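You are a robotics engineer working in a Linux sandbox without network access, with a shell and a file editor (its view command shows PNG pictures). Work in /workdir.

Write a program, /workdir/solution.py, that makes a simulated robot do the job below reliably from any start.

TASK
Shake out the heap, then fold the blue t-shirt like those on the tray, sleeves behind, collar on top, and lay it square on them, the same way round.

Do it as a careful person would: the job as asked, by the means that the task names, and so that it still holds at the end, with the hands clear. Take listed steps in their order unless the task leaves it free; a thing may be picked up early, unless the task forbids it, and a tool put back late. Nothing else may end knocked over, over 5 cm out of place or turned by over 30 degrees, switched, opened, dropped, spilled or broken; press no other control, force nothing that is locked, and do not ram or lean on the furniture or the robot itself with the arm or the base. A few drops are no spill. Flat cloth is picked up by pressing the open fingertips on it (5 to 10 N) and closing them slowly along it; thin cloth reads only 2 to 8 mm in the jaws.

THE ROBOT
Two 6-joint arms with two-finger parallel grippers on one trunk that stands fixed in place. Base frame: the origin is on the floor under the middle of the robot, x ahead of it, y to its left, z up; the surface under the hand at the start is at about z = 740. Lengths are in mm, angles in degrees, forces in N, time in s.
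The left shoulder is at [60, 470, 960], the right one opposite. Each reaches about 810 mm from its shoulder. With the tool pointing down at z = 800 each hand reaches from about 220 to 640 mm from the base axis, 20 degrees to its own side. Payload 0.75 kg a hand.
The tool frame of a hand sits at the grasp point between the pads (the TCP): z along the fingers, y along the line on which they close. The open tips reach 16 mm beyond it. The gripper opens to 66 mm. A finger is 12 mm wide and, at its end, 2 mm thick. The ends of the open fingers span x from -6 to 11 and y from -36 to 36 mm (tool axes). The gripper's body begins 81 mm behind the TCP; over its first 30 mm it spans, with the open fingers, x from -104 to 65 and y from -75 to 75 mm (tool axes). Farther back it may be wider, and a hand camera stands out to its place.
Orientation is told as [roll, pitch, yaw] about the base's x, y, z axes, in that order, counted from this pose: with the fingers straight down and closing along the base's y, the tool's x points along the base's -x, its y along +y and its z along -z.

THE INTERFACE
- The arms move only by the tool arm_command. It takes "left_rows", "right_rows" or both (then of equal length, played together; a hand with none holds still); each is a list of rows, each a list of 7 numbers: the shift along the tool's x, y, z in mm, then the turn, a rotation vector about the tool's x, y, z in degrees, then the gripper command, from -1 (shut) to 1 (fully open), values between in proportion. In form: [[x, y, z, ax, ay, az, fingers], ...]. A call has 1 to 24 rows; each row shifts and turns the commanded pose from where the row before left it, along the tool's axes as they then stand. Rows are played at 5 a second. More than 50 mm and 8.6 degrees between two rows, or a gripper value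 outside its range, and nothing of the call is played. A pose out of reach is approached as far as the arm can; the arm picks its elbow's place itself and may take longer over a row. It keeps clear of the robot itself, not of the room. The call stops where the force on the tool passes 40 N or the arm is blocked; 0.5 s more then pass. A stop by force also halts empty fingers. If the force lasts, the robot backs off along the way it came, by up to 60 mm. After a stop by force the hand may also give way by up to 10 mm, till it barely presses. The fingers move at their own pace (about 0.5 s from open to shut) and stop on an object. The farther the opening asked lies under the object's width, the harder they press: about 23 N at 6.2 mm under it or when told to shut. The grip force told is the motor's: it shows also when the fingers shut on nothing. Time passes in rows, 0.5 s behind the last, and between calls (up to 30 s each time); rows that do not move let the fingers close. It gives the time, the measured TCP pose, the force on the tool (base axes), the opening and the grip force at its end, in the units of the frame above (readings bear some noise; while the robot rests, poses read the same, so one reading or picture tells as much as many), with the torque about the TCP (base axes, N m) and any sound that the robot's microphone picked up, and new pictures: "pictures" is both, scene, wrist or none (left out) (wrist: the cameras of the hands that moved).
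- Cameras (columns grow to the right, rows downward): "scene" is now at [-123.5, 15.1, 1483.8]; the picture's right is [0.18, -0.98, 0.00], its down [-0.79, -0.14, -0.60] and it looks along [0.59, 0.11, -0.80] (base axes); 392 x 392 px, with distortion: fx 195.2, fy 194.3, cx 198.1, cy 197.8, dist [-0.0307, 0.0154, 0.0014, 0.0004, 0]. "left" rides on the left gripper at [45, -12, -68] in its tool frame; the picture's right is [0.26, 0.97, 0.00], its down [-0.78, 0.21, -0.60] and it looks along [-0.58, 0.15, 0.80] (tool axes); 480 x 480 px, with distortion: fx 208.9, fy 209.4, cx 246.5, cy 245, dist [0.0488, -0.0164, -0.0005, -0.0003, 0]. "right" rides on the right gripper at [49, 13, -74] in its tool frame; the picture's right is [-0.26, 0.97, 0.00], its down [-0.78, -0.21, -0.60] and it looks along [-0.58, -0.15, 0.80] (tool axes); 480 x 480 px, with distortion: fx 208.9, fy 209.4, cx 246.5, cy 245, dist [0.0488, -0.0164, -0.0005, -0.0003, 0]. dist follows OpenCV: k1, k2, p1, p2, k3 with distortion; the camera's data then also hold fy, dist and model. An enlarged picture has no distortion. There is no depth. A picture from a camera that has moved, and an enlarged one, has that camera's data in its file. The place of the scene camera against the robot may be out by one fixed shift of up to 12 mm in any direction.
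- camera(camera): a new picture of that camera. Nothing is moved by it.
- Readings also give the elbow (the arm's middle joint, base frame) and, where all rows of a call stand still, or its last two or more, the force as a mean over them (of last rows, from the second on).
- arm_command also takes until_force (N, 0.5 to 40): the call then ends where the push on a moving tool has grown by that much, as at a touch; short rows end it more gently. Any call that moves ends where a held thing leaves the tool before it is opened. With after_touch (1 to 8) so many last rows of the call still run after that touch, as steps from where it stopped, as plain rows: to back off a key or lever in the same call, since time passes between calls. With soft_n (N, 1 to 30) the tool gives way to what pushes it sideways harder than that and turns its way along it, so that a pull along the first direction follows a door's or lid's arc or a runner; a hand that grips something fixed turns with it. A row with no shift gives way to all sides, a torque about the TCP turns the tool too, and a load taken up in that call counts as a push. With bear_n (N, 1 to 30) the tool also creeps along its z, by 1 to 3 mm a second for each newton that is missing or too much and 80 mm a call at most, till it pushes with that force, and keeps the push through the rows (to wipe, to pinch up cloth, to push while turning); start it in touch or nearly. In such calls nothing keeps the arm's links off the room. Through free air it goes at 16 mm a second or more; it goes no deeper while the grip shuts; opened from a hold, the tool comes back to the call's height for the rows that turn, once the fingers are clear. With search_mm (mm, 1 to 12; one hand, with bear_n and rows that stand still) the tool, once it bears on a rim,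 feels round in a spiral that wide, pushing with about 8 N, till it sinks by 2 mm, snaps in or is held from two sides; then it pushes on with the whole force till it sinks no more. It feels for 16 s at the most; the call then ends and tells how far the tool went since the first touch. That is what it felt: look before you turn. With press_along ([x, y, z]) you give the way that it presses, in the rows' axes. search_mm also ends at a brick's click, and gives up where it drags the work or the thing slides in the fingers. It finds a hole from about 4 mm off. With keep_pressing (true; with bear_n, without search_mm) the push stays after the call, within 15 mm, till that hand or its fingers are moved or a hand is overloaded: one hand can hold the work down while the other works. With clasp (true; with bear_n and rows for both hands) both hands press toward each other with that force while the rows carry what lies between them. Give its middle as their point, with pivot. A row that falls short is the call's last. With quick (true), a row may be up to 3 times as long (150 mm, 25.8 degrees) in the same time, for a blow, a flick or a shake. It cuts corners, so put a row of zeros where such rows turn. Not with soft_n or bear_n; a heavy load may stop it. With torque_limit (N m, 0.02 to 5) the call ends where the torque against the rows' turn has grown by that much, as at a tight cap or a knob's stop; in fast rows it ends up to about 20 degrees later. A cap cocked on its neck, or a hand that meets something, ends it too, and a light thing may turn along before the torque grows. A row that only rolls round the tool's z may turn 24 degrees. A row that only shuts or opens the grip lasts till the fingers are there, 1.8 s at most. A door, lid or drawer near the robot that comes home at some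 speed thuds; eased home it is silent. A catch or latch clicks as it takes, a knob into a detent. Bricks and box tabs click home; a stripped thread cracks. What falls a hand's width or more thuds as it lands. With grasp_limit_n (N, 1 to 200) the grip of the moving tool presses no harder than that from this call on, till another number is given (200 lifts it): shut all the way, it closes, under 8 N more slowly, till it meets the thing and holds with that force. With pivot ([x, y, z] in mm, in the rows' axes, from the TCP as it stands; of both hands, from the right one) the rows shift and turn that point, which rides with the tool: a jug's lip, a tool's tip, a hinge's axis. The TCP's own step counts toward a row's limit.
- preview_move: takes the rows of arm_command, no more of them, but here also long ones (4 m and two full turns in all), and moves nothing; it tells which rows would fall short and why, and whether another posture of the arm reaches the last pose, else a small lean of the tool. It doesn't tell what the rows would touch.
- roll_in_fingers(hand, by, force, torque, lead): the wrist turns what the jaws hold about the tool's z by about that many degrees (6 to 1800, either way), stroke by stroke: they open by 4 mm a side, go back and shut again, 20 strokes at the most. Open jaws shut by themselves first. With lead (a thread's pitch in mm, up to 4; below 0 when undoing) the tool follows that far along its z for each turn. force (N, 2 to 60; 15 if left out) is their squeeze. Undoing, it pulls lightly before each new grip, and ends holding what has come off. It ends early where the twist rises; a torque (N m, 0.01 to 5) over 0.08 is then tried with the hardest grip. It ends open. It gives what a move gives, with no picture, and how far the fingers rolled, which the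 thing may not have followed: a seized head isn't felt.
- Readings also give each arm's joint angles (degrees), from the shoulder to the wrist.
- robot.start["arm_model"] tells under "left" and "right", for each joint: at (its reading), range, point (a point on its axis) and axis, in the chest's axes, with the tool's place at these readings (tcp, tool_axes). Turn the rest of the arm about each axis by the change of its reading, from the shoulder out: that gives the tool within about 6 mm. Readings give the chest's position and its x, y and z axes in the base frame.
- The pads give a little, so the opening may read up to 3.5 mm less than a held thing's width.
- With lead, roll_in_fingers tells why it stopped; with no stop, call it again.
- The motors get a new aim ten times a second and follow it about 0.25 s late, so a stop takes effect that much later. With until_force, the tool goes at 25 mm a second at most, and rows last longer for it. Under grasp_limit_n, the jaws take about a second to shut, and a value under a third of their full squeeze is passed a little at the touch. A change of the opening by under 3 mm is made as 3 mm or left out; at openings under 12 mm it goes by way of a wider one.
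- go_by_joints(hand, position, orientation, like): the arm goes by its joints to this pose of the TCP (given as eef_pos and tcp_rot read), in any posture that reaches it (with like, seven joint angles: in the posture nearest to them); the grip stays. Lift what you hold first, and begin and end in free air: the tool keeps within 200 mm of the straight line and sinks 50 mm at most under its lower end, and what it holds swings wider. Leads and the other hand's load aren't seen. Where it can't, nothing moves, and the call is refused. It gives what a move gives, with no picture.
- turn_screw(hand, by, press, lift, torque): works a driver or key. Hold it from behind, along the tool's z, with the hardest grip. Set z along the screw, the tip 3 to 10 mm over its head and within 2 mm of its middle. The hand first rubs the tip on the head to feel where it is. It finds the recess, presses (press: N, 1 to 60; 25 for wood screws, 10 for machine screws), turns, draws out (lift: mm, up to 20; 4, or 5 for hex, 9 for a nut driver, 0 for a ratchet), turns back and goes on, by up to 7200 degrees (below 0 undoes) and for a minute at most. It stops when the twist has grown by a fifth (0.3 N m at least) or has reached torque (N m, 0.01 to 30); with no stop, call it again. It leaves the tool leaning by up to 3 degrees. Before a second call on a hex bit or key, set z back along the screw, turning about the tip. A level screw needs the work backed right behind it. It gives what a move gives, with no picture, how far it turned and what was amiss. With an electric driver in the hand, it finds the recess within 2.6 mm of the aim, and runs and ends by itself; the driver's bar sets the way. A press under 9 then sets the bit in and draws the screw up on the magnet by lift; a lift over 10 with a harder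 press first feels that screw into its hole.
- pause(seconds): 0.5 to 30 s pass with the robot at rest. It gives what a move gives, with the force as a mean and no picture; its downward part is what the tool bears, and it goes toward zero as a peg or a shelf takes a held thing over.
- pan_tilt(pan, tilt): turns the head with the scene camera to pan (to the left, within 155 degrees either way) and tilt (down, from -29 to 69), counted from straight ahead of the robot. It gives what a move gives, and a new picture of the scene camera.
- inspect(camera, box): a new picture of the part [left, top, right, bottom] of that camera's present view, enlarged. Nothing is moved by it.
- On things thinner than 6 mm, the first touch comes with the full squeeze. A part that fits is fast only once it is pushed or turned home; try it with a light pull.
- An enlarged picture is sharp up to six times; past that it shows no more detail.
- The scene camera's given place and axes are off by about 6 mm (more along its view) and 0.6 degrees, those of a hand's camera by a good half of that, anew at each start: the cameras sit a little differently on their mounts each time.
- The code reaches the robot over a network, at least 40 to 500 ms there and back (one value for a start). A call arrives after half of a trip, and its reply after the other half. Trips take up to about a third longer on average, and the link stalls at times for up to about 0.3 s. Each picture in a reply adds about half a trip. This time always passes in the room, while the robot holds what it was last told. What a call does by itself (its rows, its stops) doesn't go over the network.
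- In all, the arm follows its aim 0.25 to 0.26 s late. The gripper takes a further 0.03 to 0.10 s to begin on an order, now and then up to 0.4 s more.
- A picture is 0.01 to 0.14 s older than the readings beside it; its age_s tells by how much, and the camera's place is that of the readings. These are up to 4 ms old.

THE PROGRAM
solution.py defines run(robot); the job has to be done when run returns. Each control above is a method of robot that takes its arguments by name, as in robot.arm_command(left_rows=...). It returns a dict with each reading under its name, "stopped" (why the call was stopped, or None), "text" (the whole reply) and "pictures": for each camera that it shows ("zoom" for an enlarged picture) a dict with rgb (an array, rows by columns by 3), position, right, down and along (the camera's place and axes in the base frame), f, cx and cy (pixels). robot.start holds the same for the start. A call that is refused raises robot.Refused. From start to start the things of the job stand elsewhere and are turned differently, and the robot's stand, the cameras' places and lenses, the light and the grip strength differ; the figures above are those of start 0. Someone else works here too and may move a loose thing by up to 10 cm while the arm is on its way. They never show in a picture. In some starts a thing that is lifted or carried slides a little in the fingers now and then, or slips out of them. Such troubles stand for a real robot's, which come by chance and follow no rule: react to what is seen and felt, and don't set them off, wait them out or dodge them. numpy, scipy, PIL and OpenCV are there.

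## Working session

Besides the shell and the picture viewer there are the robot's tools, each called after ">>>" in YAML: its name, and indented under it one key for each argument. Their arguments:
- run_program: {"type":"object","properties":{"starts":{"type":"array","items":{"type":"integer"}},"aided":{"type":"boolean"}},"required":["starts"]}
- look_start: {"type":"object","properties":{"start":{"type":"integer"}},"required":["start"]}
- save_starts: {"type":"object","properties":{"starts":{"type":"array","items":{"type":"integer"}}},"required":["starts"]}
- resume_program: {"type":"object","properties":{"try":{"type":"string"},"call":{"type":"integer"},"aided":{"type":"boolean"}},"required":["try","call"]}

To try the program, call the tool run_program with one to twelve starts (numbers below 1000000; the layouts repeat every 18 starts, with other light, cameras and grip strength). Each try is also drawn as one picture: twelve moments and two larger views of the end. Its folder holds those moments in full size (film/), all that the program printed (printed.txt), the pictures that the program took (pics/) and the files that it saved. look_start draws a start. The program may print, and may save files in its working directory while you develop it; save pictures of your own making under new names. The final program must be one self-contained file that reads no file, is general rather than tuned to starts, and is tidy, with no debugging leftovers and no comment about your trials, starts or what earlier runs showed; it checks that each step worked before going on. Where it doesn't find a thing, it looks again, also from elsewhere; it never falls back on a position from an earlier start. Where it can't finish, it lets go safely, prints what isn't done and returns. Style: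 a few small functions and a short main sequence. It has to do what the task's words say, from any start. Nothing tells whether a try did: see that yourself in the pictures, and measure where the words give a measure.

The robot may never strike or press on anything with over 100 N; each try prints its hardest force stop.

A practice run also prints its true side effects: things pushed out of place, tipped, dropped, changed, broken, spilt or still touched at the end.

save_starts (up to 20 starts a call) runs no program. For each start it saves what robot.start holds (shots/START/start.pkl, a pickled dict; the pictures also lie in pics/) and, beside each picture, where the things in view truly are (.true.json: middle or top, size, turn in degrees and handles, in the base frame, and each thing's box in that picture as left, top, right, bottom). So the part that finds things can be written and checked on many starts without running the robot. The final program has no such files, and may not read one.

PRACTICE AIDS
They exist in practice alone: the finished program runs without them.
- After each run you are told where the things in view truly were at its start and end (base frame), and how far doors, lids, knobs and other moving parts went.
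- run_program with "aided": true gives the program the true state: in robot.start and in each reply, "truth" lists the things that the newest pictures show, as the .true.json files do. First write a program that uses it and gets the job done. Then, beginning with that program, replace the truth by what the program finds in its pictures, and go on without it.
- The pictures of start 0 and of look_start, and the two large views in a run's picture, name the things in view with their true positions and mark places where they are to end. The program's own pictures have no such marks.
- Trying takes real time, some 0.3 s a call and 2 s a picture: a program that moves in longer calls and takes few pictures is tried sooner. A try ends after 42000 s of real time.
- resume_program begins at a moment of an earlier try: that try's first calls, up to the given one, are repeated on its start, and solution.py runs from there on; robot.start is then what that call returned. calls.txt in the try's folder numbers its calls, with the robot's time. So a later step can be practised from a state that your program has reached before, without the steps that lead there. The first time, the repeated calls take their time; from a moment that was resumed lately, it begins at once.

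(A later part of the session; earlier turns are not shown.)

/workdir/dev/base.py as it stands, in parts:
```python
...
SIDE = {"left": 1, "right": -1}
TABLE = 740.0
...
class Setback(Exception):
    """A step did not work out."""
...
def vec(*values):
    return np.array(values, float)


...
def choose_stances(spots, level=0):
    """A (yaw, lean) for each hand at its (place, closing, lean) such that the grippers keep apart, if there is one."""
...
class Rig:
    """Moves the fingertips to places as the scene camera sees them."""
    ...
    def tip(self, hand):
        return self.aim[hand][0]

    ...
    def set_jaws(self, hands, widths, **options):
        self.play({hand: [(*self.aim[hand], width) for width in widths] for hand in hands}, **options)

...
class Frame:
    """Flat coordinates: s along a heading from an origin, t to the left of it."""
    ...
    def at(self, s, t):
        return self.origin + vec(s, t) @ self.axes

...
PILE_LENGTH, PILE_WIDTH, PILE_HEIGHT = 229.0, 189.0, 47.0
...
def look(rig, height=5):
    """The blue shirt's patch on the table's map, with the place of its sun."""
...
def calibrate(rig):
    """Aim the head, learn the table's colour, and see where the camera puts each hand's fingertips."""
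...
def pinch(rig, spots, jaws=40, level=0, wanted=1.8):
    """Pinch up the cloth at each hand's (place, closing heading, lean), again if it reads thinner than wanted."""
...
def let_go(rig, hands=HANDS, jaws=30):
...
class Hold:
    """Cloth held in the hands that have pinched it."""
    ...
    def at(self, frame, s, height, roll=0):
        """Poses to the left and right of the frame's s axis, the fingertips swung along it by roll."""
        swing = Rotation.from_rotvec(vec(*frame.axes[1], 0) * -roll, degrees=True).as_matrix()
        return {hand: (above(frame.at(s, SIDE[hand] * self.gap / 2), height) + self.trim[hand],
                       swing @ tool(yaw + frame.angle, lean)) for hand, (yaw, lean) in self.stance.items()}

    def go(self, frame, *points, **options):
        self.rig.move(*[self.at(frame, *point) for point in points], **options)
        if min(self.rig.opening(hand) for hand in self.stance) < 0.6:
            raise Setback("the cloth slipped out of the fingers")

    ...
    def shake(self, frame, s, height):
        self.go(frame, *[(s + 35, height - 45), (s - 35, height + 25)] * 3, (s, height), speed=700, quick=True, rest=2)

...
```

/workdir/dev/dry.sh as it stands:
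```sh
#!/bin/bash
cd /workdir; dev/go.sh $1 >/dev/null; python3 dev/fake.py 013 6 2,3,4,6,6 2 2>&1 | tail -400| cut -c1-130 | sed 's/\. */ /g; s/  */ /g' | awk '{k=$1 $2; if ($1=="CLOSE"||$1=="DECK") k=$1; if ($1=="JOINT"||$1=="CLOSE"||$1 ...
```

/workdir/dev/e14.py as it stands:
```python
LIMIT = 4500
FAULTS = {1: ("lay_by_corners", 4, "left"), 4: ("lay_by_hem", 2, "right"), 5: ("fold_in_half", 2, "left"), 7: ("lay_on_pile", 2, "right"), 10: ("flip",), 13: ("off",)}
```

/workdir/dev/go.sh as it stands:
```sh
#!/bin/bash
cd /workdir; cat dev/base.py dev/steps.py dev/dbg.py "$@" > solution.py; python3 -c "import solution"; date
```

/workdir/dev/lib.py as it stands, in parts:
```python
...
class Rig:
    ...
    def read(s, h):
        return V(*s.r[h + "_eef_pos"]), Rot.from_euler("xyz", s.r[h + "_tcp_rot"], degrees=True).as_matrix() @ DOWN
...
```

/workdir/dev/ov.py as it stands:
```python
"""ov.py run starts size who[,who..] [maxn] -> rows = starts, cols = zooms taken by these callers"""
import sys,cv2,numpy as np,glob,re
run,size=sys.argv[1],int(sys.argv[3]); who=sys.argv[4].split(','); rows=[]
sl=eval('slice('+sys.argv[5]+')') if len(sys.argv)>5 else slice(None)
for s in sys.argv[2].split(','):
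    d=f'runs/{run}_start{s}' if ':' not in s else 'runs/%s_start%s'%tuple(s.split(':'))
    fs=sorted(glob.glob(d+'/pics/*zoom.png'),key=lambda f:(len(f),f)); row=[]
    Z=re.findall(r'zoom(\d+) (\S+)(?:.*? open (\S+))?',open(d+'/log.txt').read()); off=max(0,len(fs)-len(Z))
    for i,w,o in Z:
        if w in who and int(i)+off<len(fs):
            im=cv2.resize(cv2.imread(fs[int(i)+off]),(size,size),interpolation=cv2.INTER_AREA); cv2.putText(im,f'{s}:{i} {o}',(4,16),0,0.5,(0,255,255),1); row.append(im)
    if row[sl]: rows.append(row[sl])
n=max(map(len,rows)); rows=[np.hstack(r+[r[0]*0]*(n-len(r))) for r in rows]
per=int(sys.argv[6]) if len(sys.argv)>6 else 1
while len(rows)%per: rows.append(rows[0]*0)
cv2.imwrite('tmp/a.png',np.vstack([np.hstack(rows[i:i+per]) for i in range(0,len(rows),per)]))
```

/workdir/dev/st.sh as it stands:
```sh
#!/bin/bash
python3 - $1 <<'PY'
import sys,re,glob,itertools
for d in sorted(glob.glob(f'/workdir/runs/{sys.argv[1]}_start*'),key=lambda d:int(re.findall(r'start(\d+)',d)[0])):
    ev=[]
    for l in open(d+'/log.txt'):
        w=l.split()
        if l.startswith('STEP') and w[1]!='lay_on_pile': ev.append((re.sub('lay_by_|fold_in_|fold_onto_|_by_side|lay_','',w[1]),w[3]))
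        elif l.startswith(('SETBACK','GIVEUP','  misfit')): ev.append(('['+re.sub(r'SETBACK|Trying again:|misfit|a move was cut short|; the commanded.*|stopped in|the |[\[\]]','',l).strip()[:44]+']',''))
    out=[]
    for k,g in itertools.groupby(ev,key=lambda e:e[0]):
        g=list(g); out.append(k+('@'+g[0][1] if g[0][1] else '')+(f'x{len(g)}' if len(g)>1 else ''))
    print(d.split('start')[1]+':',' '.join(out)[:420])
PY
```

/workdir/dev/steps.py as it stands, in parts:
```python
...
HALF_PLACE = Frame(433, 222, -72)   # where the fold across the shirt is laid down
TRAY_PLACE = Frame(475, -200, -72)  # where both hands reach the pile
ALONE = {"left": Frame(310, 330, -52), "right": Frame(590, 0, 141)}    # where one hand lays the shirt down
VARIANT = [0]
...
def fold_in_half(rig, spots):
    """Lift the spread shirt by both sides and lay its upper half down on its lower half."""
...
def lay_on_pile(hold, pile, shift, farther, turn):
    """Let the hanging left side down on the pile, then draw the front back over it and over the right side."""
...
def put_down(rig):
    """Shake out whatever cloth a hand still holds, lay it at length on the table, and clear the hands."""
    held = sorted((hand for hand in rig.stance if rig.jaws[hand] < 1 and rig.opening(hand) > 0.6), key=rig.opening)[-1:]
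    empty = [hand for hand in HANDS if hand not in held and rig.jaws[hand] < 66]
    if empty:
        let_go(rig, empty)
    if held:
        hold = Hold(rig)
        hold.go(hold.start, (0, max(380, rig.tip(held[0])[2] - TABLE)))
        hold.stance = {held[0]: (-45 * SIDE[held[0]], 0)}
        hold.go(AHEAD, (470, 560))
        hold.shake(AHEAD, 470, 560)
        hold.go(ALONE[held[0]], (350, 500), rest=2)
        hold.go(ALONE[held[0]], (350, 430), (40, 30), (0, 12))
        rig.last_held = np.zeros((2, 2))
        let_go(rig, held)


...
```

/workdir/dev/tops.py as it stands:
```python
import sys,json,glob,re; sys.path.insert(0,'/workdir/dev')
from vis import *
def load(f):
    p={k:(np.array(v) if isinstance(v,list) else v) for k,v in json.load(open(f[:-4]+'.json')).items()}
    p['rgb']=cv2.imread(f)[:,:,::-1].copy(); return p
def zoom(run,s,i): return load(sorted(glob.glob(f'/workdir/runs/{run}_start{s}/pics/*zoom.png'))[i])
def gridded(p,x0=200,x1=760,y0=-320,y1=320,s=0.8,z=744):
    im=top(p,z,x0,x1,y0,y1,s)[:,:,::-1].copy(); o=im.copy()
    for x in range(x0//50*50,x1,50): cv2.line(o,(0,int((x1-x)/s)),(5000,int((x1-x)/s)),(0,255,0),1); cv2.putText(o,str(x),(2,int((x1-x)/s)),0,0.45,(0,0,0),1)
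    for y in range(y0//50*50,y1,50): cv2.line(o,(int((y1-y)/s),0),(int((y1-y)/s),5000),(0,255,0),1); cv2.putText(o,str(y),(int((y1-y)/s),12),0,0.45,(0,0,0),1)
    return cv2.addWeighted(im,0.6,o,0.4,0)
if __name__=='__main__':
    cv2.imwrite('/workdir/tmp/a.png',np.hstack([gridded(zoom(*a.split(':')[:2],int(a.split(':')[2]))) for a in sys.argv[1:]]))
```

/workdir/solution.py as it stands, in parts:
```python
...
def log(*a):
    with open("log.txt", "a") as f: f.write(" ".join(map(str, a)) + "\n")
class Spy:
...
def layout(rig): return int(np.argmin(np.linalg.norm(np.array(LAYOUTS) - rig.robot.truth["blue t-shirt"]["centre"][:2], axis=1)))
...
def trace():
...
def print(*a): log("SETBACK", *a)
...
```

View /workdir/tmp/a.png

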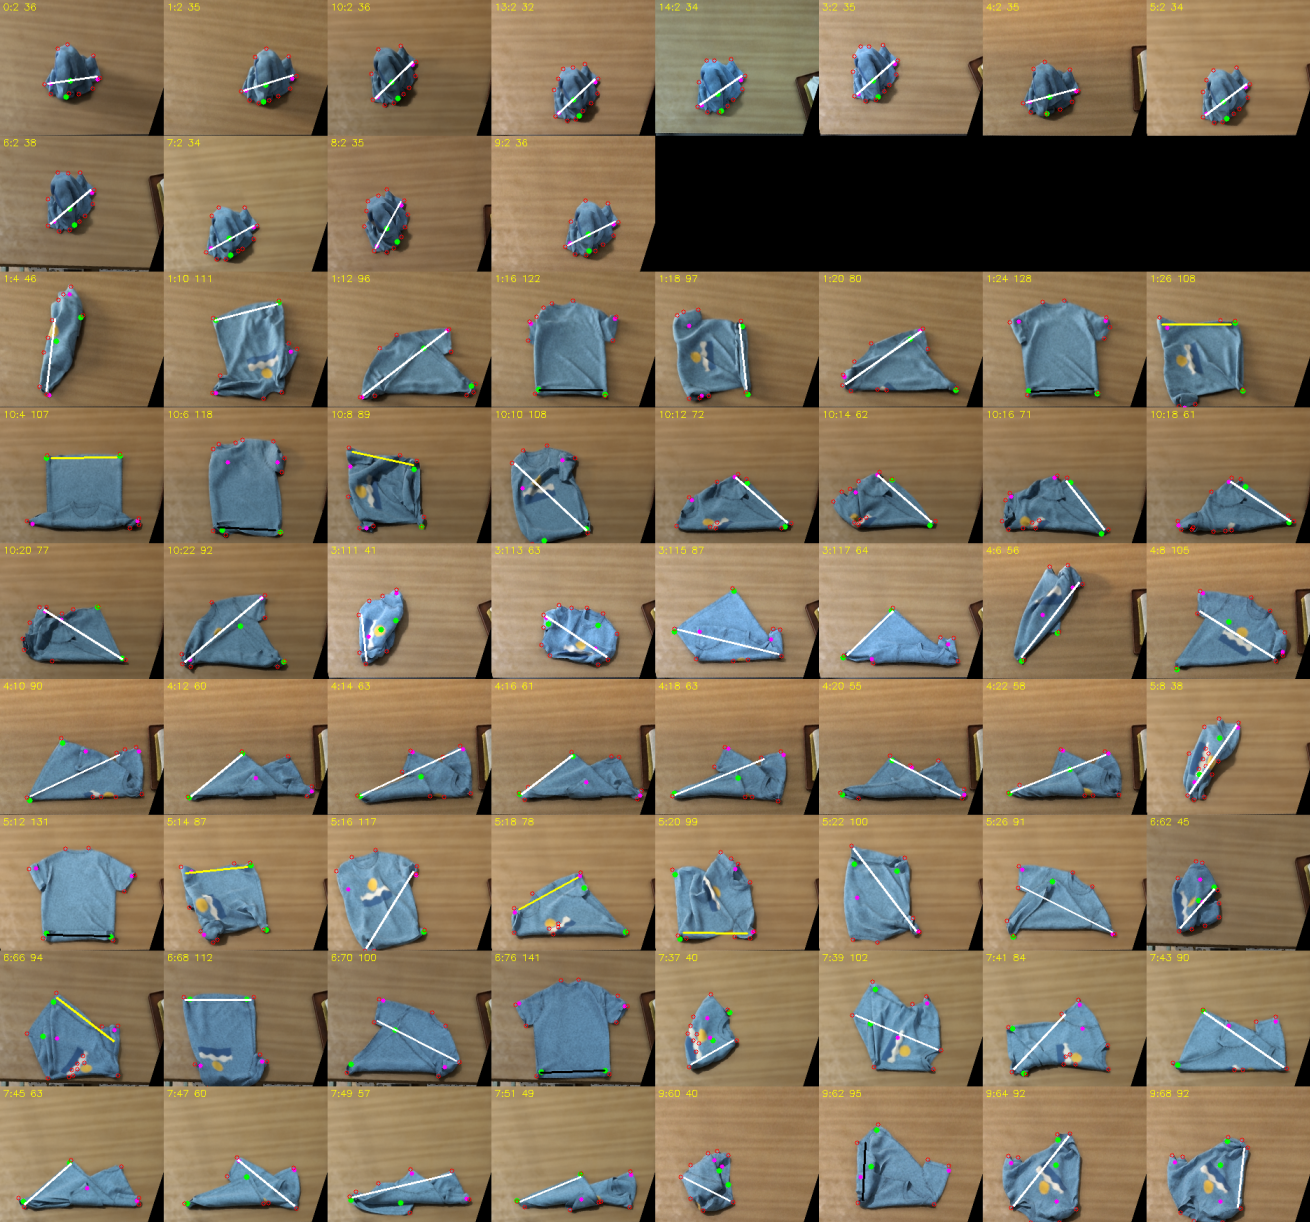

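```bash
cd /workdir && cat > dev/e13.py <<'EOF'
def run(robot):
    rig = Rig(Spy(robot)); trace(); calibrate(rig)
    for v in (0, 1):
        VARIANT[0] = v; fold_in_half(rig, {"left": (vec(450, 155), 0), "right": (vec(450, -135), 0)})
    for h, xy in (("left", vec(450, 150)), ("right", vec(475, -200))):
        log("--put", h); pinch(rig, {h: (xy,)}); put_down(rig)
    for c in ((0, 0, 0), (0, 25, 6)):
        fold = HALF_PLACE; pinch(rig, {"left": (fold.at(17, -98), fold.angle + 90, 40), "right": (fold.at(165, -101), fold.angle + 90, -18)}, jaws=56); log(rig.stance)
        hold = Hold(rig); hold.gap += 8; hold.go(hold.start, (35, 130), (70, 400)); back = lay_on_pile(hold, TRAY_PLACE, *c)
        hold.go(back, (60, PILE_HEIGHT + 110, 15), (110, PILE_HEIGHT + 230), (50, PILE_HEIGHT + 390)); hold.go(hold.start, (70, 420)); hold.shake(hold.start, 70, 420); let_go(rig)
EOF
dev/dry.sh dev/e13.py | grep -E "JOINT|CLOSE|DECK|Error|left|STEP|--|File" | head -40
python3 - <<'EOF'
exec(open('/workdir/dev/base.py').read()+open('/workdir/dev/steps.py').read())
for p in ((433,222,-72),(420,226,-68),(445,215,-75),(414,220,-67),(440,218,-70)):
    fold=Frame(*p); print(choose_stances({"left": (fold.at(17, -98), fold.angle + 90, 40), "right": (fold.at(165, -101), fold.angle + 90, -18)}))
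EOF
cat > dev/fault.py <<'EOF'
F = dict(n=0, done=False, t0=None, lay=None, k=0)
_go, _next = Hold.go, next_step
def _go2(self, *a, **k):
    _go(self, *a, **k); f = FAULTS.get(F["lay"])
    if f and len(f) == 3 and not F["done"] and any(sys._getframe(i).f_code.co_name == f[0] for i in range(1, 4)):
        F["n"] += 1
        if F["n"] == f[1]: F["done"] = True; self.rig.set_jaws([f[2]], [30]); raise Setback("FORCED")
Hold.go = _go2
def next_step(rig, tray, history):
    if F["lay"] is None:
        F["lay"] = layout(rig); F["t0"] = time.time()
        if "VARIANT" in globals(): VARIANT[0] = F["lay"] % 2
    F["k"] += 1; f = FAULTS.get(F["lay"])
    if time.time() - F["t0"] > LIMIT: look(rig); log("GIVEUP time"); return True
    r = _next(rig, tray, history)
    if r and f == ("off",) and not F["done"]: F["done"] = True; return False
    return r
EOF
printf 'LIMIT = 2500\nFAULTS = {}\n' > dev/e14.py; dev/go.sh dev/fault.py dev/e14.py; python3 -m pyflakes solution.py 2>&1 | head
```

```text
STEP fold_in_half after 5 {'left': [450 0, 155 0, 0 0], 'right': [450 0, -135 0, 0 0]}
STEP fold_in_half after 16 {'left': [450 0, 155 0, 0 0], 'right': [450 0, -135 0, 0 0]}
--put left
--put right
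JOINT right [522 -92 909 ] 500 [ 36 31 80 18 36 172 ] 316 0
{'left': (np float64(-75 92948968596309), 10), 'right': (np float64(-73 05733893097229), -20)}
STEP lay_on_pile after 57 F[475, -200, -72] 0 0 0
JOINT right [ 431 -296 847 ] 338 [ 14 13 123 49 31 37 ] 31 0
{'left': (np float64(-75 92948968596309), 10), 'right': (np float64(-73 05733893097229), -20)}
STEP lay_on_pile after 72 F[475, -200, -72] 0 25 6
JOINT right [ 432 -295 847 ] 339 [ 14 13 123 50 31 37 ] 31 0
{'left': (np.float64(-75.92948968596309), 10), 'right': (np.float64(-73.05733893097229), -20)}
{'left': (np.float64(-67.09957995685903), 10), 'right': (np.float64(-63.007751853809644), -20)}
{'left': (np.float64(-75.19815920468949), 10), 'right': (np.float64(-73.46385351483517), -20)}
{'left': (np.float64(-68.33868697082647), 10), 'right': (np.float64(-63.13481539591864), -20)}
{'left': (np.float64(-65.74773469371262), 10), 'right': (np.float64(-64.42020234388458), -20)}
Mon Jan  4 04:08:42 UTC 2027
python3.13: No module named pyflakes
```

```bash
cd /workdir && grep -n -B6 -A2 "JOINT" dev/fake.py | cut -c1-220; python3 - <<'EOF'
s=open('dev/steps.py').read()
i,j=s.index("        hold = Hold(rig)\n        hold.go(hold.start, (0, max(380"),s.index("        rig.last_held = np.zeros((2, 2))\n        let_go(rig, held)")
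s=s[:i]+'''        hand, hold = held[0], Hold(rig)
        hold.go(hold.start, (0, max(380, rig.tip(hand)[2] - TABLE)))
        hold.stance = {hand: (-45 * SIDE[hand] - ALONE[hand].angle, 0)}
        hold.go(ALONE[hand], (250, 560))
        hold.shake(ALONE[hand], 250, 560)
        hold.go(ALONE[hand], (350, 500), (350, 430), (40, 30), (0, 12))
'''+s[j:]
open('dev/steps.py','w').write(s)
EOF
dev/dry.sh dev/e13.py | grep -E "JOINT|CLOSE|DECK|Error|--|File" | head -40;  dev/go.sh dev/fault.py dev/e14.py
```

```text
26-            for h in S.HANDS:
27-                if h+'_rows' in kw:
28-                    r=np.array(kw[h+'_rows'][i]); m=3 if quick else 1
29-                    assert np.linalg.norm(r[:3])<=50*m and np.linalg.norm(r[3:6])<=8.6*m and abs(r[6])<=1,r
30-                    s.p[h]=s.p[h]+s.R[h]@r[:3]; s.R[h]=s.R[h]@Ro.from_rotvec(r[3:6],degrees=True).as_matrix(); s.o[h]=max(3,33*(r[6]+1))
31-                    J,span=joints(h,s.p[h],s.R[h]); last=s.J.get(h,J); s.J[h]=J
32:                    if span>599 or J[1]>68 or J[4]<10 or J[4]>122 or abs(J[3])>80 or abs(J[5])>168 or np.abs(J-last).max()>(40 if quick else 20): S.log('JOINT',h,s.p[h].round(),round(span),J.round(),np.abs(J-last).max
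33-            a,b=(S.balls(s.p[h]+16*s.R[h][:,2],s.R[h]) for h in S.HANDS)
34-            g=(np.linalg.norm(a[:,None]-b[None],axis=-1)-S.GRIPPER[:,3,None]-S.GRIPPER[:,3]).min()
--put left
--put right
JOINT right [ 431 -296 847 ] 338 [ 14 13 123 49 31 37 ] 31 0
JOINT right [ 432 -295 847 ] 339 [ 14 13 123 50 31 37 ] 31 0
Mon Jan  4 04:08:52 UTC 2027
```

>>> run_program:
  starts: [0,1,2,4,7,9,11,12,13,14,15,16]
  aided: true

```text
start 0: the program ran to its end; ended at 196 s after 97 calls; force stops 0; side effects: none; picture: runs/026_start0/film.png
truly, at the start (base frame, mm): blue t-shirt middle [459.0, 52.0, 774.0], its own corners (two of the hem, then the upper outer ends) [[384.0, 78.0, 741.0], [453.0, 58.0, 741.0], [461.0, -58.0, 741.0], [442.0, 143.0, 741.0]], the middle of its top edge [529.0, -6.0, 748.0], 20% lying open
truly, at the end (base frame, mm): blue t-shirt middle [400.0, -56.0, 748.0], its own corners (two of the hem, then the upper outer ends) [[320.0, -24.0, 743.0], [442.0, -113.0, 741.0], [635.0, -149.0, 748.0], [263.0, 153.0, 741.0]], the middle of its top edge [509.0, 79.0, 742.0], 65% lying open; folded white t-shirt middle [306.0, -467.0, 776.0], turned -101.0 degrees; folded yellow t-shirt middle [316.0, -470.0, 755.0], turned -103.0 degrees; linen tray middle [312.0, -463.0, 746.0], turned -102.0 degrees

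start 1: the program ran to its end; ended at 239 s after 127 calls; force stops 0; side effects: none; picture: runs/026_start1/film.png
truly, at the start (base frame, mm): blue t-shirt middle [443.0, -81.0, 774.0], its own corners (two of the hem, then the upper outer ends) [[365.0, -66.0, 741.0], [436.0, -76.0, 741.0], [462.0, -190.0, 741.0], [412.0, 7.0, 741.0]], the middle of its top edge [521.0, -128.0, 748.0], 20% lying open
truly, at the end (base frame, mm): blue t-shirt middle [430.0, -550.0, 798.0], its own corners (two of the hem, then the upper outer ends) [[510.0, -492.0, 788.0], [498.0, -551.0, 802.0], [481.0, -521.0, 795.0], [382.0, -566.0, 794.0]], the middle of its top edge [529.0, -494.0, 793.0], 30% lying open; folded white t-shirt middle [445.0, -546.0, 776.0], turned -73.0 degrees; folded yellow t-shirt middle [453.0, -539.0, 755.0], turned -75.0 degrees; linen tray middle [450.0, -540.0, 746.0], turned -74.0 degrees

start 2: the program ran to its end; ended at 212 s after 109 calls; force stops 0; side effects: none; picture: runs/026_start2/film.png
truly, at the start (base frame, mm): blue t-shirt middle [443.0, -104.0, 774.0], its own corners (two of the hem, then the upper outer ends) [[363.0, -98.0, 741.0], [435.0, -100.0, 741.0], [472.0, -210.0, 741.0], [402.0, -20.0, 741.0]], the middle of its top edge [525.0, -143.0, 748.0], 20% lying open
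truly, at the end (base frame, mm): blue t-shirt middle [335.0, -544.0, 797.0], its own corners (two of the hem, then the upper outer ends) [[400.0, -519.0, 788.0], [437.0, -588.0, 795.0], [357.0, -523.0, 794.0], [308.0, -547.0, 797.0]], the middle of its top edge [454.0, -524.0, 788.0], 31% lying open; folded white t-shirt middle [352.0, -549.0, 776.0], turned -79.0 degrees; folded yellow t-shirt middle [363.0, -538.0, 755.0], turned -82.0 degrees; linen tray middle [357.0, -544.0, 746.0], turned -80.0 degrees

start 4: the program ran to its end; ended at 285 s after 161 calls; force stops 0; side effects: none; picture: runs/026_start4/film.png
truly, at the start (base frame, mm): blue t-shirt middle [392.0, 70.0, 774.0], its own corners (two of the hem, then the upper outer ends) [[314.0, 86.0, 741.0], [385.0, 75.0, 741.0], [409.0, -39.0, 741.0], [363.0, 159.0, 741.0]], the middle of its top edge [469.0, 21.0, 748.0], 20% lying open; folded white t-shirt middle [459.0, -394.0, 776.0], turned -86.0 degrees; folded yellow t-shirt middle [469.0, -392.0, 755.0], turned -88.0 degrees; linen tray middle [464.0, -389.0, 746.0], turned -87.0 degrees
truly, at the end (base frame, mm): blue t-shirt middle [451.0, -411.0, 799.0], its own corners (two of the hem, then the upper outer ends) [[518.0, -398.0, 788.0], [556.0, -439.0, 788.0], [458.0, -376.0, 800.0], [455.0, -419.0, 794.0]], the middle of its top edge [566.0, -400.0, 790.0], 29% lying open; folded white t-shirt middle [464.0, -404.0, 776.0], turned -84.0 degrees; folded yellow t-shirt middle [473.0, -400.0, 755.0], turned -87.0 degrees; linen tray middle [468.0, -398.0, 746.0], turned -85.0 degrees

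start 7: the program ran to its end; ended at 182 s after 107 calls; force stops 0; side effects: none; picture: runs/026_start7/film.png
truly, at the start (base frame, mm): blue t-shirt middle [368.0, 77.0, 774.0], its own corners (two of the hem, then the upper outer ends) [[288.0, 75.0, 741.0], [360.0, 81.0, 741.0], [409.0, -25.0, 741.0], [318.0, 157.0, 741.0]], the middle of its top edge [454.0, 48.0, 748.0], 20% lying open
truly, at the end (base frame, mm): blue t-shirt middle [379.0, -466.0, 800.0], its own corners (two of the hem, then the upper outer ends) [[477.0, -437.0, 788.0], [472.0, -485.0, 788.0], [399.0, -438.0, 801.0], [371.0, -460.0, 792.0]], the middle of its top edge [488.0, -451.0, 791.0], 28% lying open; folded white t-shirt middle [383.0, -463.0, 776.0], turned -84.0 degrees; folded yellow t-shirt middle [393.0, -459.0, 755.0], turned -86.0 degrees; linen tray middle [388.0, -458.0, 746.0], turned -85.0 degrees

start 9: the program ran to its end; ended at 163 s after 107 calls; force stops 0; side effects: none; picture: runs/026_start9/film.png
truly, at the start (base frame, mm): blue t-shirt middle [386.0, -59.0, 774.0], its own corners (two of the hem, then the upper outer ends) [[306.0, -57.0, 741.0], [378.0, -55.0, 741.0], [422.0, -163.0, 741.0], [341.0, 23.0, 741.0]], the middle of its top edge [470.0, -93.0, 748.0], 20% lying open; folded white t-shirt middle [351.0, -532.0, 776.0], turned -71.0 degrees; folded yellow t-shirt middle [360.0, -521.0, 755.0], turned -73.0 degrees; linen tray middle [355.0, -526.0, 746.0], turned -72.0 degrees
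truly, at the end (base frame, mm): blue t-shirt middle [358.0, -553.0, 799.0], its own corners (two of the hem, then the upper outer ends) [[425.0, -504.0, 788.0], [470.0, -569.0, 794.0], [360.0, -527.0, 803.0], [375.0, -556.0, 788.0]], the middle of its top edge [461.0, -512.0, 792.0], 30% lying open; folded white t-shirt middle [361.0, -551.0, 776.0], turned -66.0 degrees; folded yellow t-shirt middle [368.0, -544.0, 755.0], turned -69.0 degrees; linen tray middle [364.0, -545.0, 746.0], turned -67.0 degrees

start 11: the program ran to its end; ended at 210 s after 137 calls; force stops 0; side effects: none; picture: runs/026_start11/film.png
truly, at the start (base frame, mm): blue t-shirt middle [424.0, -12.0, 774.0], its own corners (two of the hem, then the upper outer ends) [[359.0, -58.0, 741.0], [415.0, -13.0, 741.0], [515.0, -74.0, 741.0], [339.0, 27.0, 741.0]], the middle of its top edge [512.0, 11.0, 748.0], 20% lying open
truly, at the end (base frame, mm): blue t-shirt middle [438.0, -561.0, 799.0], its own corners (two of the hem, then the upper outer ends) [[519.0, -527.0, 788.0], [519.0, -617.0, 793.0], [467.0, -534.0, 800.0], [441.0, -552.0, 787.0]], the middle of its top edge [551.0, -560.0, 790.0], 30% lying open; folded white t-shirt middle [446.0, -558.0, 776.0], turned -91.0 degrees; folded yellow t-shirt middle [456.0, -560.0, 755.0], turned -94.0 degrees; linen tray middle [451.0, -553.0, 746.0], turned -92.0 degrees

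start 12: the program ran to its end; ended at 210 s after 126 calls; force stops 0; side effects: none; picture: runs/026_start12/film.png
truly, at the start (base frame, mm): blue t-shirt middle [325.0, -31.0, 774.0], its own corners (two of the hem, then the upper outer ends) [[245.0, -35.0, 741.0], [317.0, -27.0, 741.0], [369.0, -132.0, 741.0], [274.0, 47.0, 741.0]], the middle of its top edge [412.0, -58.0, 748.0], 20% lying open
truly, at the end (base frame, mm): blue t-shirt middle [446.0, -523.0, 798.0], its own corners (two of the hem, then the upper outer ends) [[530.0, -483.0, 788.0], [526.0, -546.0, 791.0], [485.0, -511.0, 796.0], [438.0, -537.0, 787.0]], the middle of its top edge [557.0, -505.0, 791.0], 30% lying open; folded white t-shirt middle [456.0, -511.0, 776.0], turned -85.0 degrees; folded yellow t-shirt middle [465.0, -507.0, 755.0], turned -88.0 degrees; linen tray middle [461.0, -506.0, 746.0], turned -86.0 degrees

start 13: the program ran to its end; ended at 184 s after 108 calls; force stops 0; side effects: none; picture: runs/026_start13/film.png
truly, at the start (base frame, mm): blue t-shirt middle [383.0, 5.0, 774.0], its own corners (two of the hem, then the upper outer ends) [[305.0, -15.0, 741.0], [374.0, 7.0, 741.0], [447.0, -84.0, 741.0], [316.0, 71.0, 741.0]], the middle of its top edge [473.0, -3.0, 748.0], 20% lying open; folded white t-shirt middle [401.0, -447.0, 776.0], turned -107.0 degrees; folded yellow t-shirt middle [410.0, -444.0, 755.0], turned -109.0 degrees; linen tray middle [407.0, -444.0, 746.0], turned -108.0 degrees
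truly, at the end (base frame, mm): blue t-shirt middle [399.0, -437.0, 801.0], its own corners (two of the hem, then the upper outer ends) [[493.0, -445.0, 788.0], [460.0, -501.0, 798.0], [433.0, -435.0, 792.0], [376.0, -430.0, 792.0]], the middle of its top edge [507.0, -450.0, 802.0], 29% lying open; folded white t-shirt middle [405.0, -439.0, 776.0], turned -107.0 degrees; folded yellow t-shirt middle [414.0, -436.0, 755.0], turned -109.0 degrees; linen tray middle [411.0, -436.0, 746.0], turned -108.0 degrees

start 14: the program ran to its end; ended at 215 s after 111 calls; force stops 0; side effects: none; picture: runs/026_start14/film.png
truly, at the start (base frame, mm): blue t-shirt middle [406.0, 88.0, 774.0], its own corners (two of the hem, then the upper outer ends) [[326.0, 77.0, 741.0], [397.0, 91.0, 741.0], [458.0, -8.0, 741.0], [348.0, 162.0, 741.0]], the middle of its top edge [494.0, 69.0, 748.0], 20% lying open; folded white t-shirt middle [355.0, -390.0, 776.0], turned -73.0 degrees; folded yellow t-shirt middle [364.0, -377.0, 755.0], turned -75.0 degrees; linen tray middle [358.0, -384.0, 746.0], turned -74.0 degrees
truly, at the end (base frame, mm): blue t-shirt middle [347.0, -406.0, 798.0], its own corners (two of the hem, then the upper outer ends) [[412.0, -348.0, 788.0], [412.0, -435.0, 802.0], [364.0, -362.0, 796.0], [355.0, -413.0, 787.0]], the middle of its top edge [457.0, -376.0, 788.0], 31% lying open; folded white t-shirt middle [352.0, -403.0, 776.0], turned -67.0 degrees; folded yellow t-shirt middle [360.0, -394.0, 755.0], turned -70.0 degrees; linen tray middle [355.0, -396.0, 746.0], turned -68.0 degrees

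start 15: the program ran to its end; ended at 174 s after 112 calls; force stops 0; side effects: none; picture: runs/026_start15/film.png
truly, at the start (base frame, mm): blue t-shirt middle [492.0, 83.0, 774.0], its own corners (two of the hem, then the upper outer ends) [[413.0, 68.0, 741.0], [484.0, 85.0, 741.0], [549.0, -11.0, 741.0], [431.0, 153.0, 741.0]], the middle of its top edge [582.0, 67.0, 748.0], 20% lying open
truly, at the end (base frame, mm): blue t-shirt middle [422.0, -444.0, 799.0], its own corners (two of the hem, then the upper outer ends) [[517.0, -430.0, 788.0], [502.0, -496.0, 790.0], [449.0, -428.0, 799.0], [414.0, -441.0, 799.0]], the middle of its top edge [534.0, -441.0, 792.0], 30% lying open; folded white t-shirt middle [427.0, -444.0, 776.0], turned -93.0 degrees; folded yellow t-shirt middle [439.0, -439.0, 755.0], turned -96.0 degrees; linen tray middle [433.0, -439.0, 746.0], turned -95.0 degrees

start 16: the program ran to its end; ended at 191 s after 113 calls; force stops 0; side effects: none; picture: runs/026_start16/film.png
truly, at the start (base frame, mm): blue t-shirt middle [446.0, 97.0, 774.0], its own corners (two of the hem, then the upper outer ends) [[367.0, 106.0, 741.0], [439.0, 102.0, 741.0], [473.0, -10.0, 741.0], [409.0, 183.0, 741.0]], the middle of its top edge [527.0, 56.0, 748.0], 20% lying open
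truly, at the end (base frame, mm): blue t-shirt middle [403.0, -365.0, 797.0], its own corners (two of the hem, then the upper outer ends) [[475.0, -316.0, 788.0], [508.0, -379.0, 791.0], [433.0, -323.0, 797.0], [398.0, -364.0, 791.0]], the middle of its top edge [515.0, -338.0, 791.0], 31% lying open; folded white t-shirt middle [417.0, -363.0, 776.0], turned -75.0 degrees; folded yellow t-shirt middle [427.0, -352.0, 755.0], turned -78.0 degrees; linen tray middle [420.0, -357.0, 746.0], turned -76.0 degrees
```

```bash
cd /workdir; dev/st.sh 026; rm -f tmp/a.png; python3 dev/fin.py 026 0,1,2,4,7,9,11,12,13,14,15,16 look_at_pile -1
```

```text
0: corners@7 hem@28x2 corners@54 hem@69x2 [GIVEUP time]
1: corners@7 hem@29 half@42 pile@55 lift@93 [8,-1,-13,-7,-6,-5,-5] [8,-4,-13,-7,-5,-5,-5]
2: corners@7 hem@28 half@41 pile@53 lift@73 [7,0,7,4,0,-6,-8] [9,-2,4,3,-1,-6,-8]
4: corners@7 hem@29 half@42 pile@54 lift@109 [3,2,-18,-13,-10,-9,-9] [3,0,-17,-12,-10,-10,-10]
7: corners@7 hem@27 half@40 pile@53 lift@73 [-2,6,-4,2,3,0,-8] [-1,3,-3,4,4,0,-8]
9: corners@7 hem@27 half@40 pile@53 lift@73 [-1,9,-3,-2,4,7,8] [-1,7,0,1,4,7,9]
11: corners@7 hem@29 half@42 pile@55 lift@92 [0,8,-22,-23,-23,-24,-26] [0,3,-4,2,5,5,4] [0,5,-3,2,5,5,4]
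12: corners@7 hem@28 half@41 pile@53 lift@90 [7,4,-14,-12,-11,-9,-9] [7,4,-14,-12,-10,-9,-9]
13: corners@7 hem@28 half@41 pile@54 lift@74 [-2,5,-11,0,-1,-1,1] [-1,-4,-8,1,0,-3,-2]
14: corners@7 hem@28 half@41 pile@53 lift@75 [-3,3,2,0,-1,-1,-5] [-2,-2,2,0,-1,-1,-5]
15: corners@7 hem@28 half@41 pile@54 lift@76 [-1,-1,0,0,0,1,0] [-1,-1,2,0,0,1,0]
16: corners@7 hem@28 half@41 pile@53 lift@75 [8,-1,-4,1,4,4,2] [8,2,-3,1,5,4,2]
1 corners [[-125, 84, 24], [-99, -92, 20], [90, 89, 11], [100, -88, 12]] own [[78, 32, 1], [51, -21, 15], [42, 13, 9], [-66, 1, 7]] neck [96, 27, 6] top 37.0 open 0.3
2 corners [[-116, 113, 6], [-113, -86, 5], [88, 93, 5], [91, -92, 15]] own [[52, 22, 1], [75, -54, 8], [10, 25, 7], [-42, 12, 10]] neck [104, 6, 1] top 29.0 open 0.31
4 corners [[-115, 75, 20], [-103, -103, 12], [81, 88, 20], [101, -93, 11]] own [[54, 0, 1], [88, -43, 1], [-4, 29, 13], [-10, -14, 7]] neck [101, -6, 3] top 44.0 open 0.29
7 corners [[-104, -91, 8], [-103, 81, 30], [99, -93, 23], [104, 83, 1]] own [[96, 16, 1], [86, -31, 1], [18, 24, 14], [-11, 5, 5]] neck [106, 1, 4] top 43.0 open 0.28
9 corners [[-103, 89, 28], [-93, -104, 17], [85, 105, 7], [111, -85, 10]] own [[78, 17, 1], [92, -61, 7], [9, 22, 17], [11, -10, 1]] neck [107, -5, 4] top 38.0 open 0.3
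11 corners [[-113, 81, 25], [-97, -106, 25], [87, 94, 0], [100, -100, 16]] own [[72, 32, 1], [74, -58, 6], [20, 25, 13], [-5, 5, 0]] neck [105, -1, 3] top 42.0 open 0.31
12 corners [[-112, 81, 20], [-103, -100, 21], [88, 86, 1], [101, -98, 21]] own [[76, 21, 1], [66, -41, 4], [30, -3, 9], [-20, -24, 0]] neck [102, -2, 4] top 37.0 open 0.3
13 corners [[-107, 77, 25], [-100, -91, 23], [98, -97, 13], [100, 92, 6]] own [[86, 19, 1], [71, -44, 11], [26, 13, 5], [-30, 0, 5]] neck [99, 18, 15] top 50.0 open 0.29
14 corners [[-103, -89, 13], [-103, 101, 21], [99, 89, 9], [101, -99, 24]] own [[76, 28, 1], [44, -53, 16], [27, 33, 9], [-1, -10, 0]] neck [108, -14, 1] top 39.0 open 0.31
15 corners [[-104, -93, 7], [-102, 93, 17], [103, 90, 11], [104, -93, 5]] own [[88, 18, 1], [76, -48, 3], [20, 17, 12], [-14, 2, 12]] neck [105, 9, 5] top 39.0 open 0.3
16 corners [[-121, 99, 7], [-106, -96, 23], [89, 89, 7], [93, -97, 19]] own [[68, 30, 1], [83, -40, 5], [26, 35, 11], [-18, 3, 4]] neck [101, -1, 4] top 30.0 open 0.31
```

View /workdir/tmp/a.png

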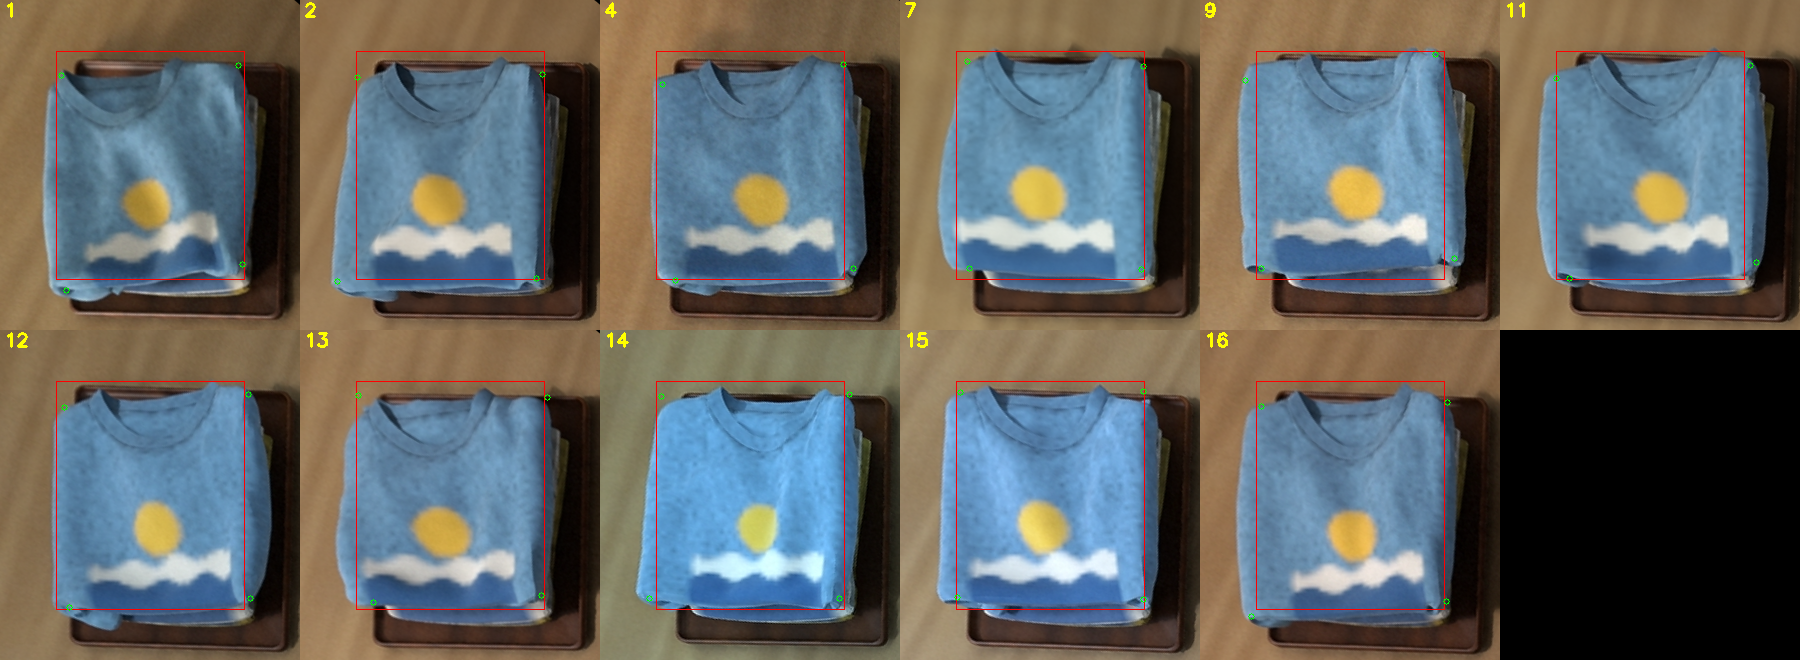

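```bash
cd /workdir; cp dev/base.py dev/base_026.py; cp dev/steps.py dev/steps_026.py; grep -E "^  hem|STEP" runs/026_start0/log.txt | cut -c1-170; rm -f tmp/a.png; python3 dev/ov.py 026 0 256 look 1,8; cp tmp/a.png tmp/b.png; python3 dev/half.py 026 1,7,9,11,13,15,2,4,12,14,16;  python3 -c "
import cv2,numpy as np
a,b=cv2.imread('tmp/a.png'),cv2.imread('tmp/b.png'); b=cv2.resize(b,None,fx=a.shape[1]/b.shape[1],fy=a.shape[1]/b.shape[1]); cv2.imwrite('tmp/a.png',np.vstack([b,a]))"
```

```text
  hem F[520, 137, -111] [0.53, 0.0] 211 patch 36392.0 sun None
STEP lay_by_corners after 7 . {'left': [442.0, 156.0, 51.0], 'right': [475.0, -56.0, 135.0]}
  hem F[598, 6, -179] [0.91, 0.96] 306 patch 105300.0 sun None
STEP lay_by_hem after 28 . {'left': [575.0, 144.0, -114.0], 'right': [585.0, -134.0, -64.0]}
  hem F[264, -5, 2] [0.97, 0.48] 406 patch 129560.0 sun [530.  -7.]
STEP lay_by_hem after 41 . {'left': [280.0, 127.0, 67.0], 'right': [290.0, -129.0, 117.0]}
  hem F[265, 23, 4] [0.95, 0.48] 409 patch 123296.0 sun [528.  46.]
STEP lay_by_corners after 54 . {'left': [552.0, 173.0, 59.0], 'right': [270.0, 148.0, 161.0]}
  hem F[419, -194, 84] [0.69, 0.5] 370 patch 124564.0 sun [477.  27.]
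STEP lay_by_hem after 69 . {'left': [265.0, -155.0, 149.0], 'right': [558.0, -157.0, 199.0]}
  hem F[364, 160, -64] [0.54, 0.74] 376 patch 106508.0 sun [460.  -9.]
STEP lay_by_hem after 83 . {'left': [498.0, 203.0, 1.0], 'right': [269.0, 76.0, 51.0]}
1 F[440, 229, -74] 0.97 220 [-160.  160.] [77.  1.] 73648.0 own [[199, 125], [169, -182], [125, -188], [72, 155]] neck [203.  11.] tips [[19, -95], [158, -103]] [['7.7', '6.6'], ['7.0', '6.3']]
7 F[428, 225, -72] 0.95 227 [-164.  164.] [78.  2.] 79628.0 own [[210, 146], [182, -152], [103, -181], [103, 211]] neck [216.  -3.] tips [[21, -97], [166, -97]] [['6.7', '6.7'], ['6.6', '6.6']]
9 F[423, 223, -71] 0.98 223 [-168.  168.] [77. -0.] 78716.0 own [[167, 153], [186, -138], [100, -159], [128, 178]] neck [212. -13.] tips [[20, -101], [164, -102]] [['6.1', '7.9'], ['5.0', '7.8']]
11 F[430, 231, -75] 0.97 234 [-171.  171.] [81. -2.] 81252.0 own [[200, 147], [182, -136], [104, -163], [109, 211]] neck [220.  -7.] tips [[21, -97], [176, -101]] [['5.0', '7.3'], ['55.4']]
13 F[434, 224, -74] 0.97 221 [-164.  159.] [74.  3.] 73820.0 own [[158, 128], [158, -145], [89, -166], [96, 169]] neck [206.   4.] tips [[15, -96], [161, -106]] [['6.7', '7.4'], ['6.7', '7.0']]
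15 F[437, 229, -70] 0.96 225 [-170.  163.] [76.  3.] 79076.0 own [[208, 149], [193, -148], [94, -171], [106, 194]] neck [218.  -4.] tips [[20, -101], [162, -104]] [['7.5', '7.8'], ['7.5', '7.5']]
2 F[429, 227, -72] 0.96 228 [-165.  165.] [82. -0.] 77396.0 own [[194, 161], [185, -140], [102, -185], [119, 219]] neck [219.  -9.] tips [[17, -93], [170, -101]] [['4.8', '7.5'], ['55.0']]
4 F[432, 230, -72] 0.94 227 [-163.  164.] [82. -3.] 79280.0 own [[197, 157], [182, -141], [95, -189], [126, 198]] neck [218. -18.] tips [[19, -98], [165, -102]] [['6.3', '6.6'], ['6.0', '6.3']]
12 F[431, 232, -73] 0.96 229 [-169.  169.] [77. -1.] 78508.0 own [[209, 149], [186, -146], [135, -185], [110, 192]] neck [216.  -5.] tips [[18, -98], [169, -101]] [['4.5', '7.2'], ['54.9']]
14 F[443, 222, -71] 0.94 220 [-161.  161.] [77.  2.] 72300.0 own [[150, 149], [137, -151], [95, -178], [98, 184]] neck [207. -16.] tips [[15, -97], [166, -99]] [['6.8', '6.8'], ['6.8', '6.5']]
16 F[439, 224, -70] 0.98 227 [-167.  167.] [77.  0.] 78584.0 own [[203, 146], [169, -143], [107, -222], [121, 188]] neck [218.  -7.] tips [[16, -96], [168, -103]] [['4.8', '7.2'], ['55.2']]
```

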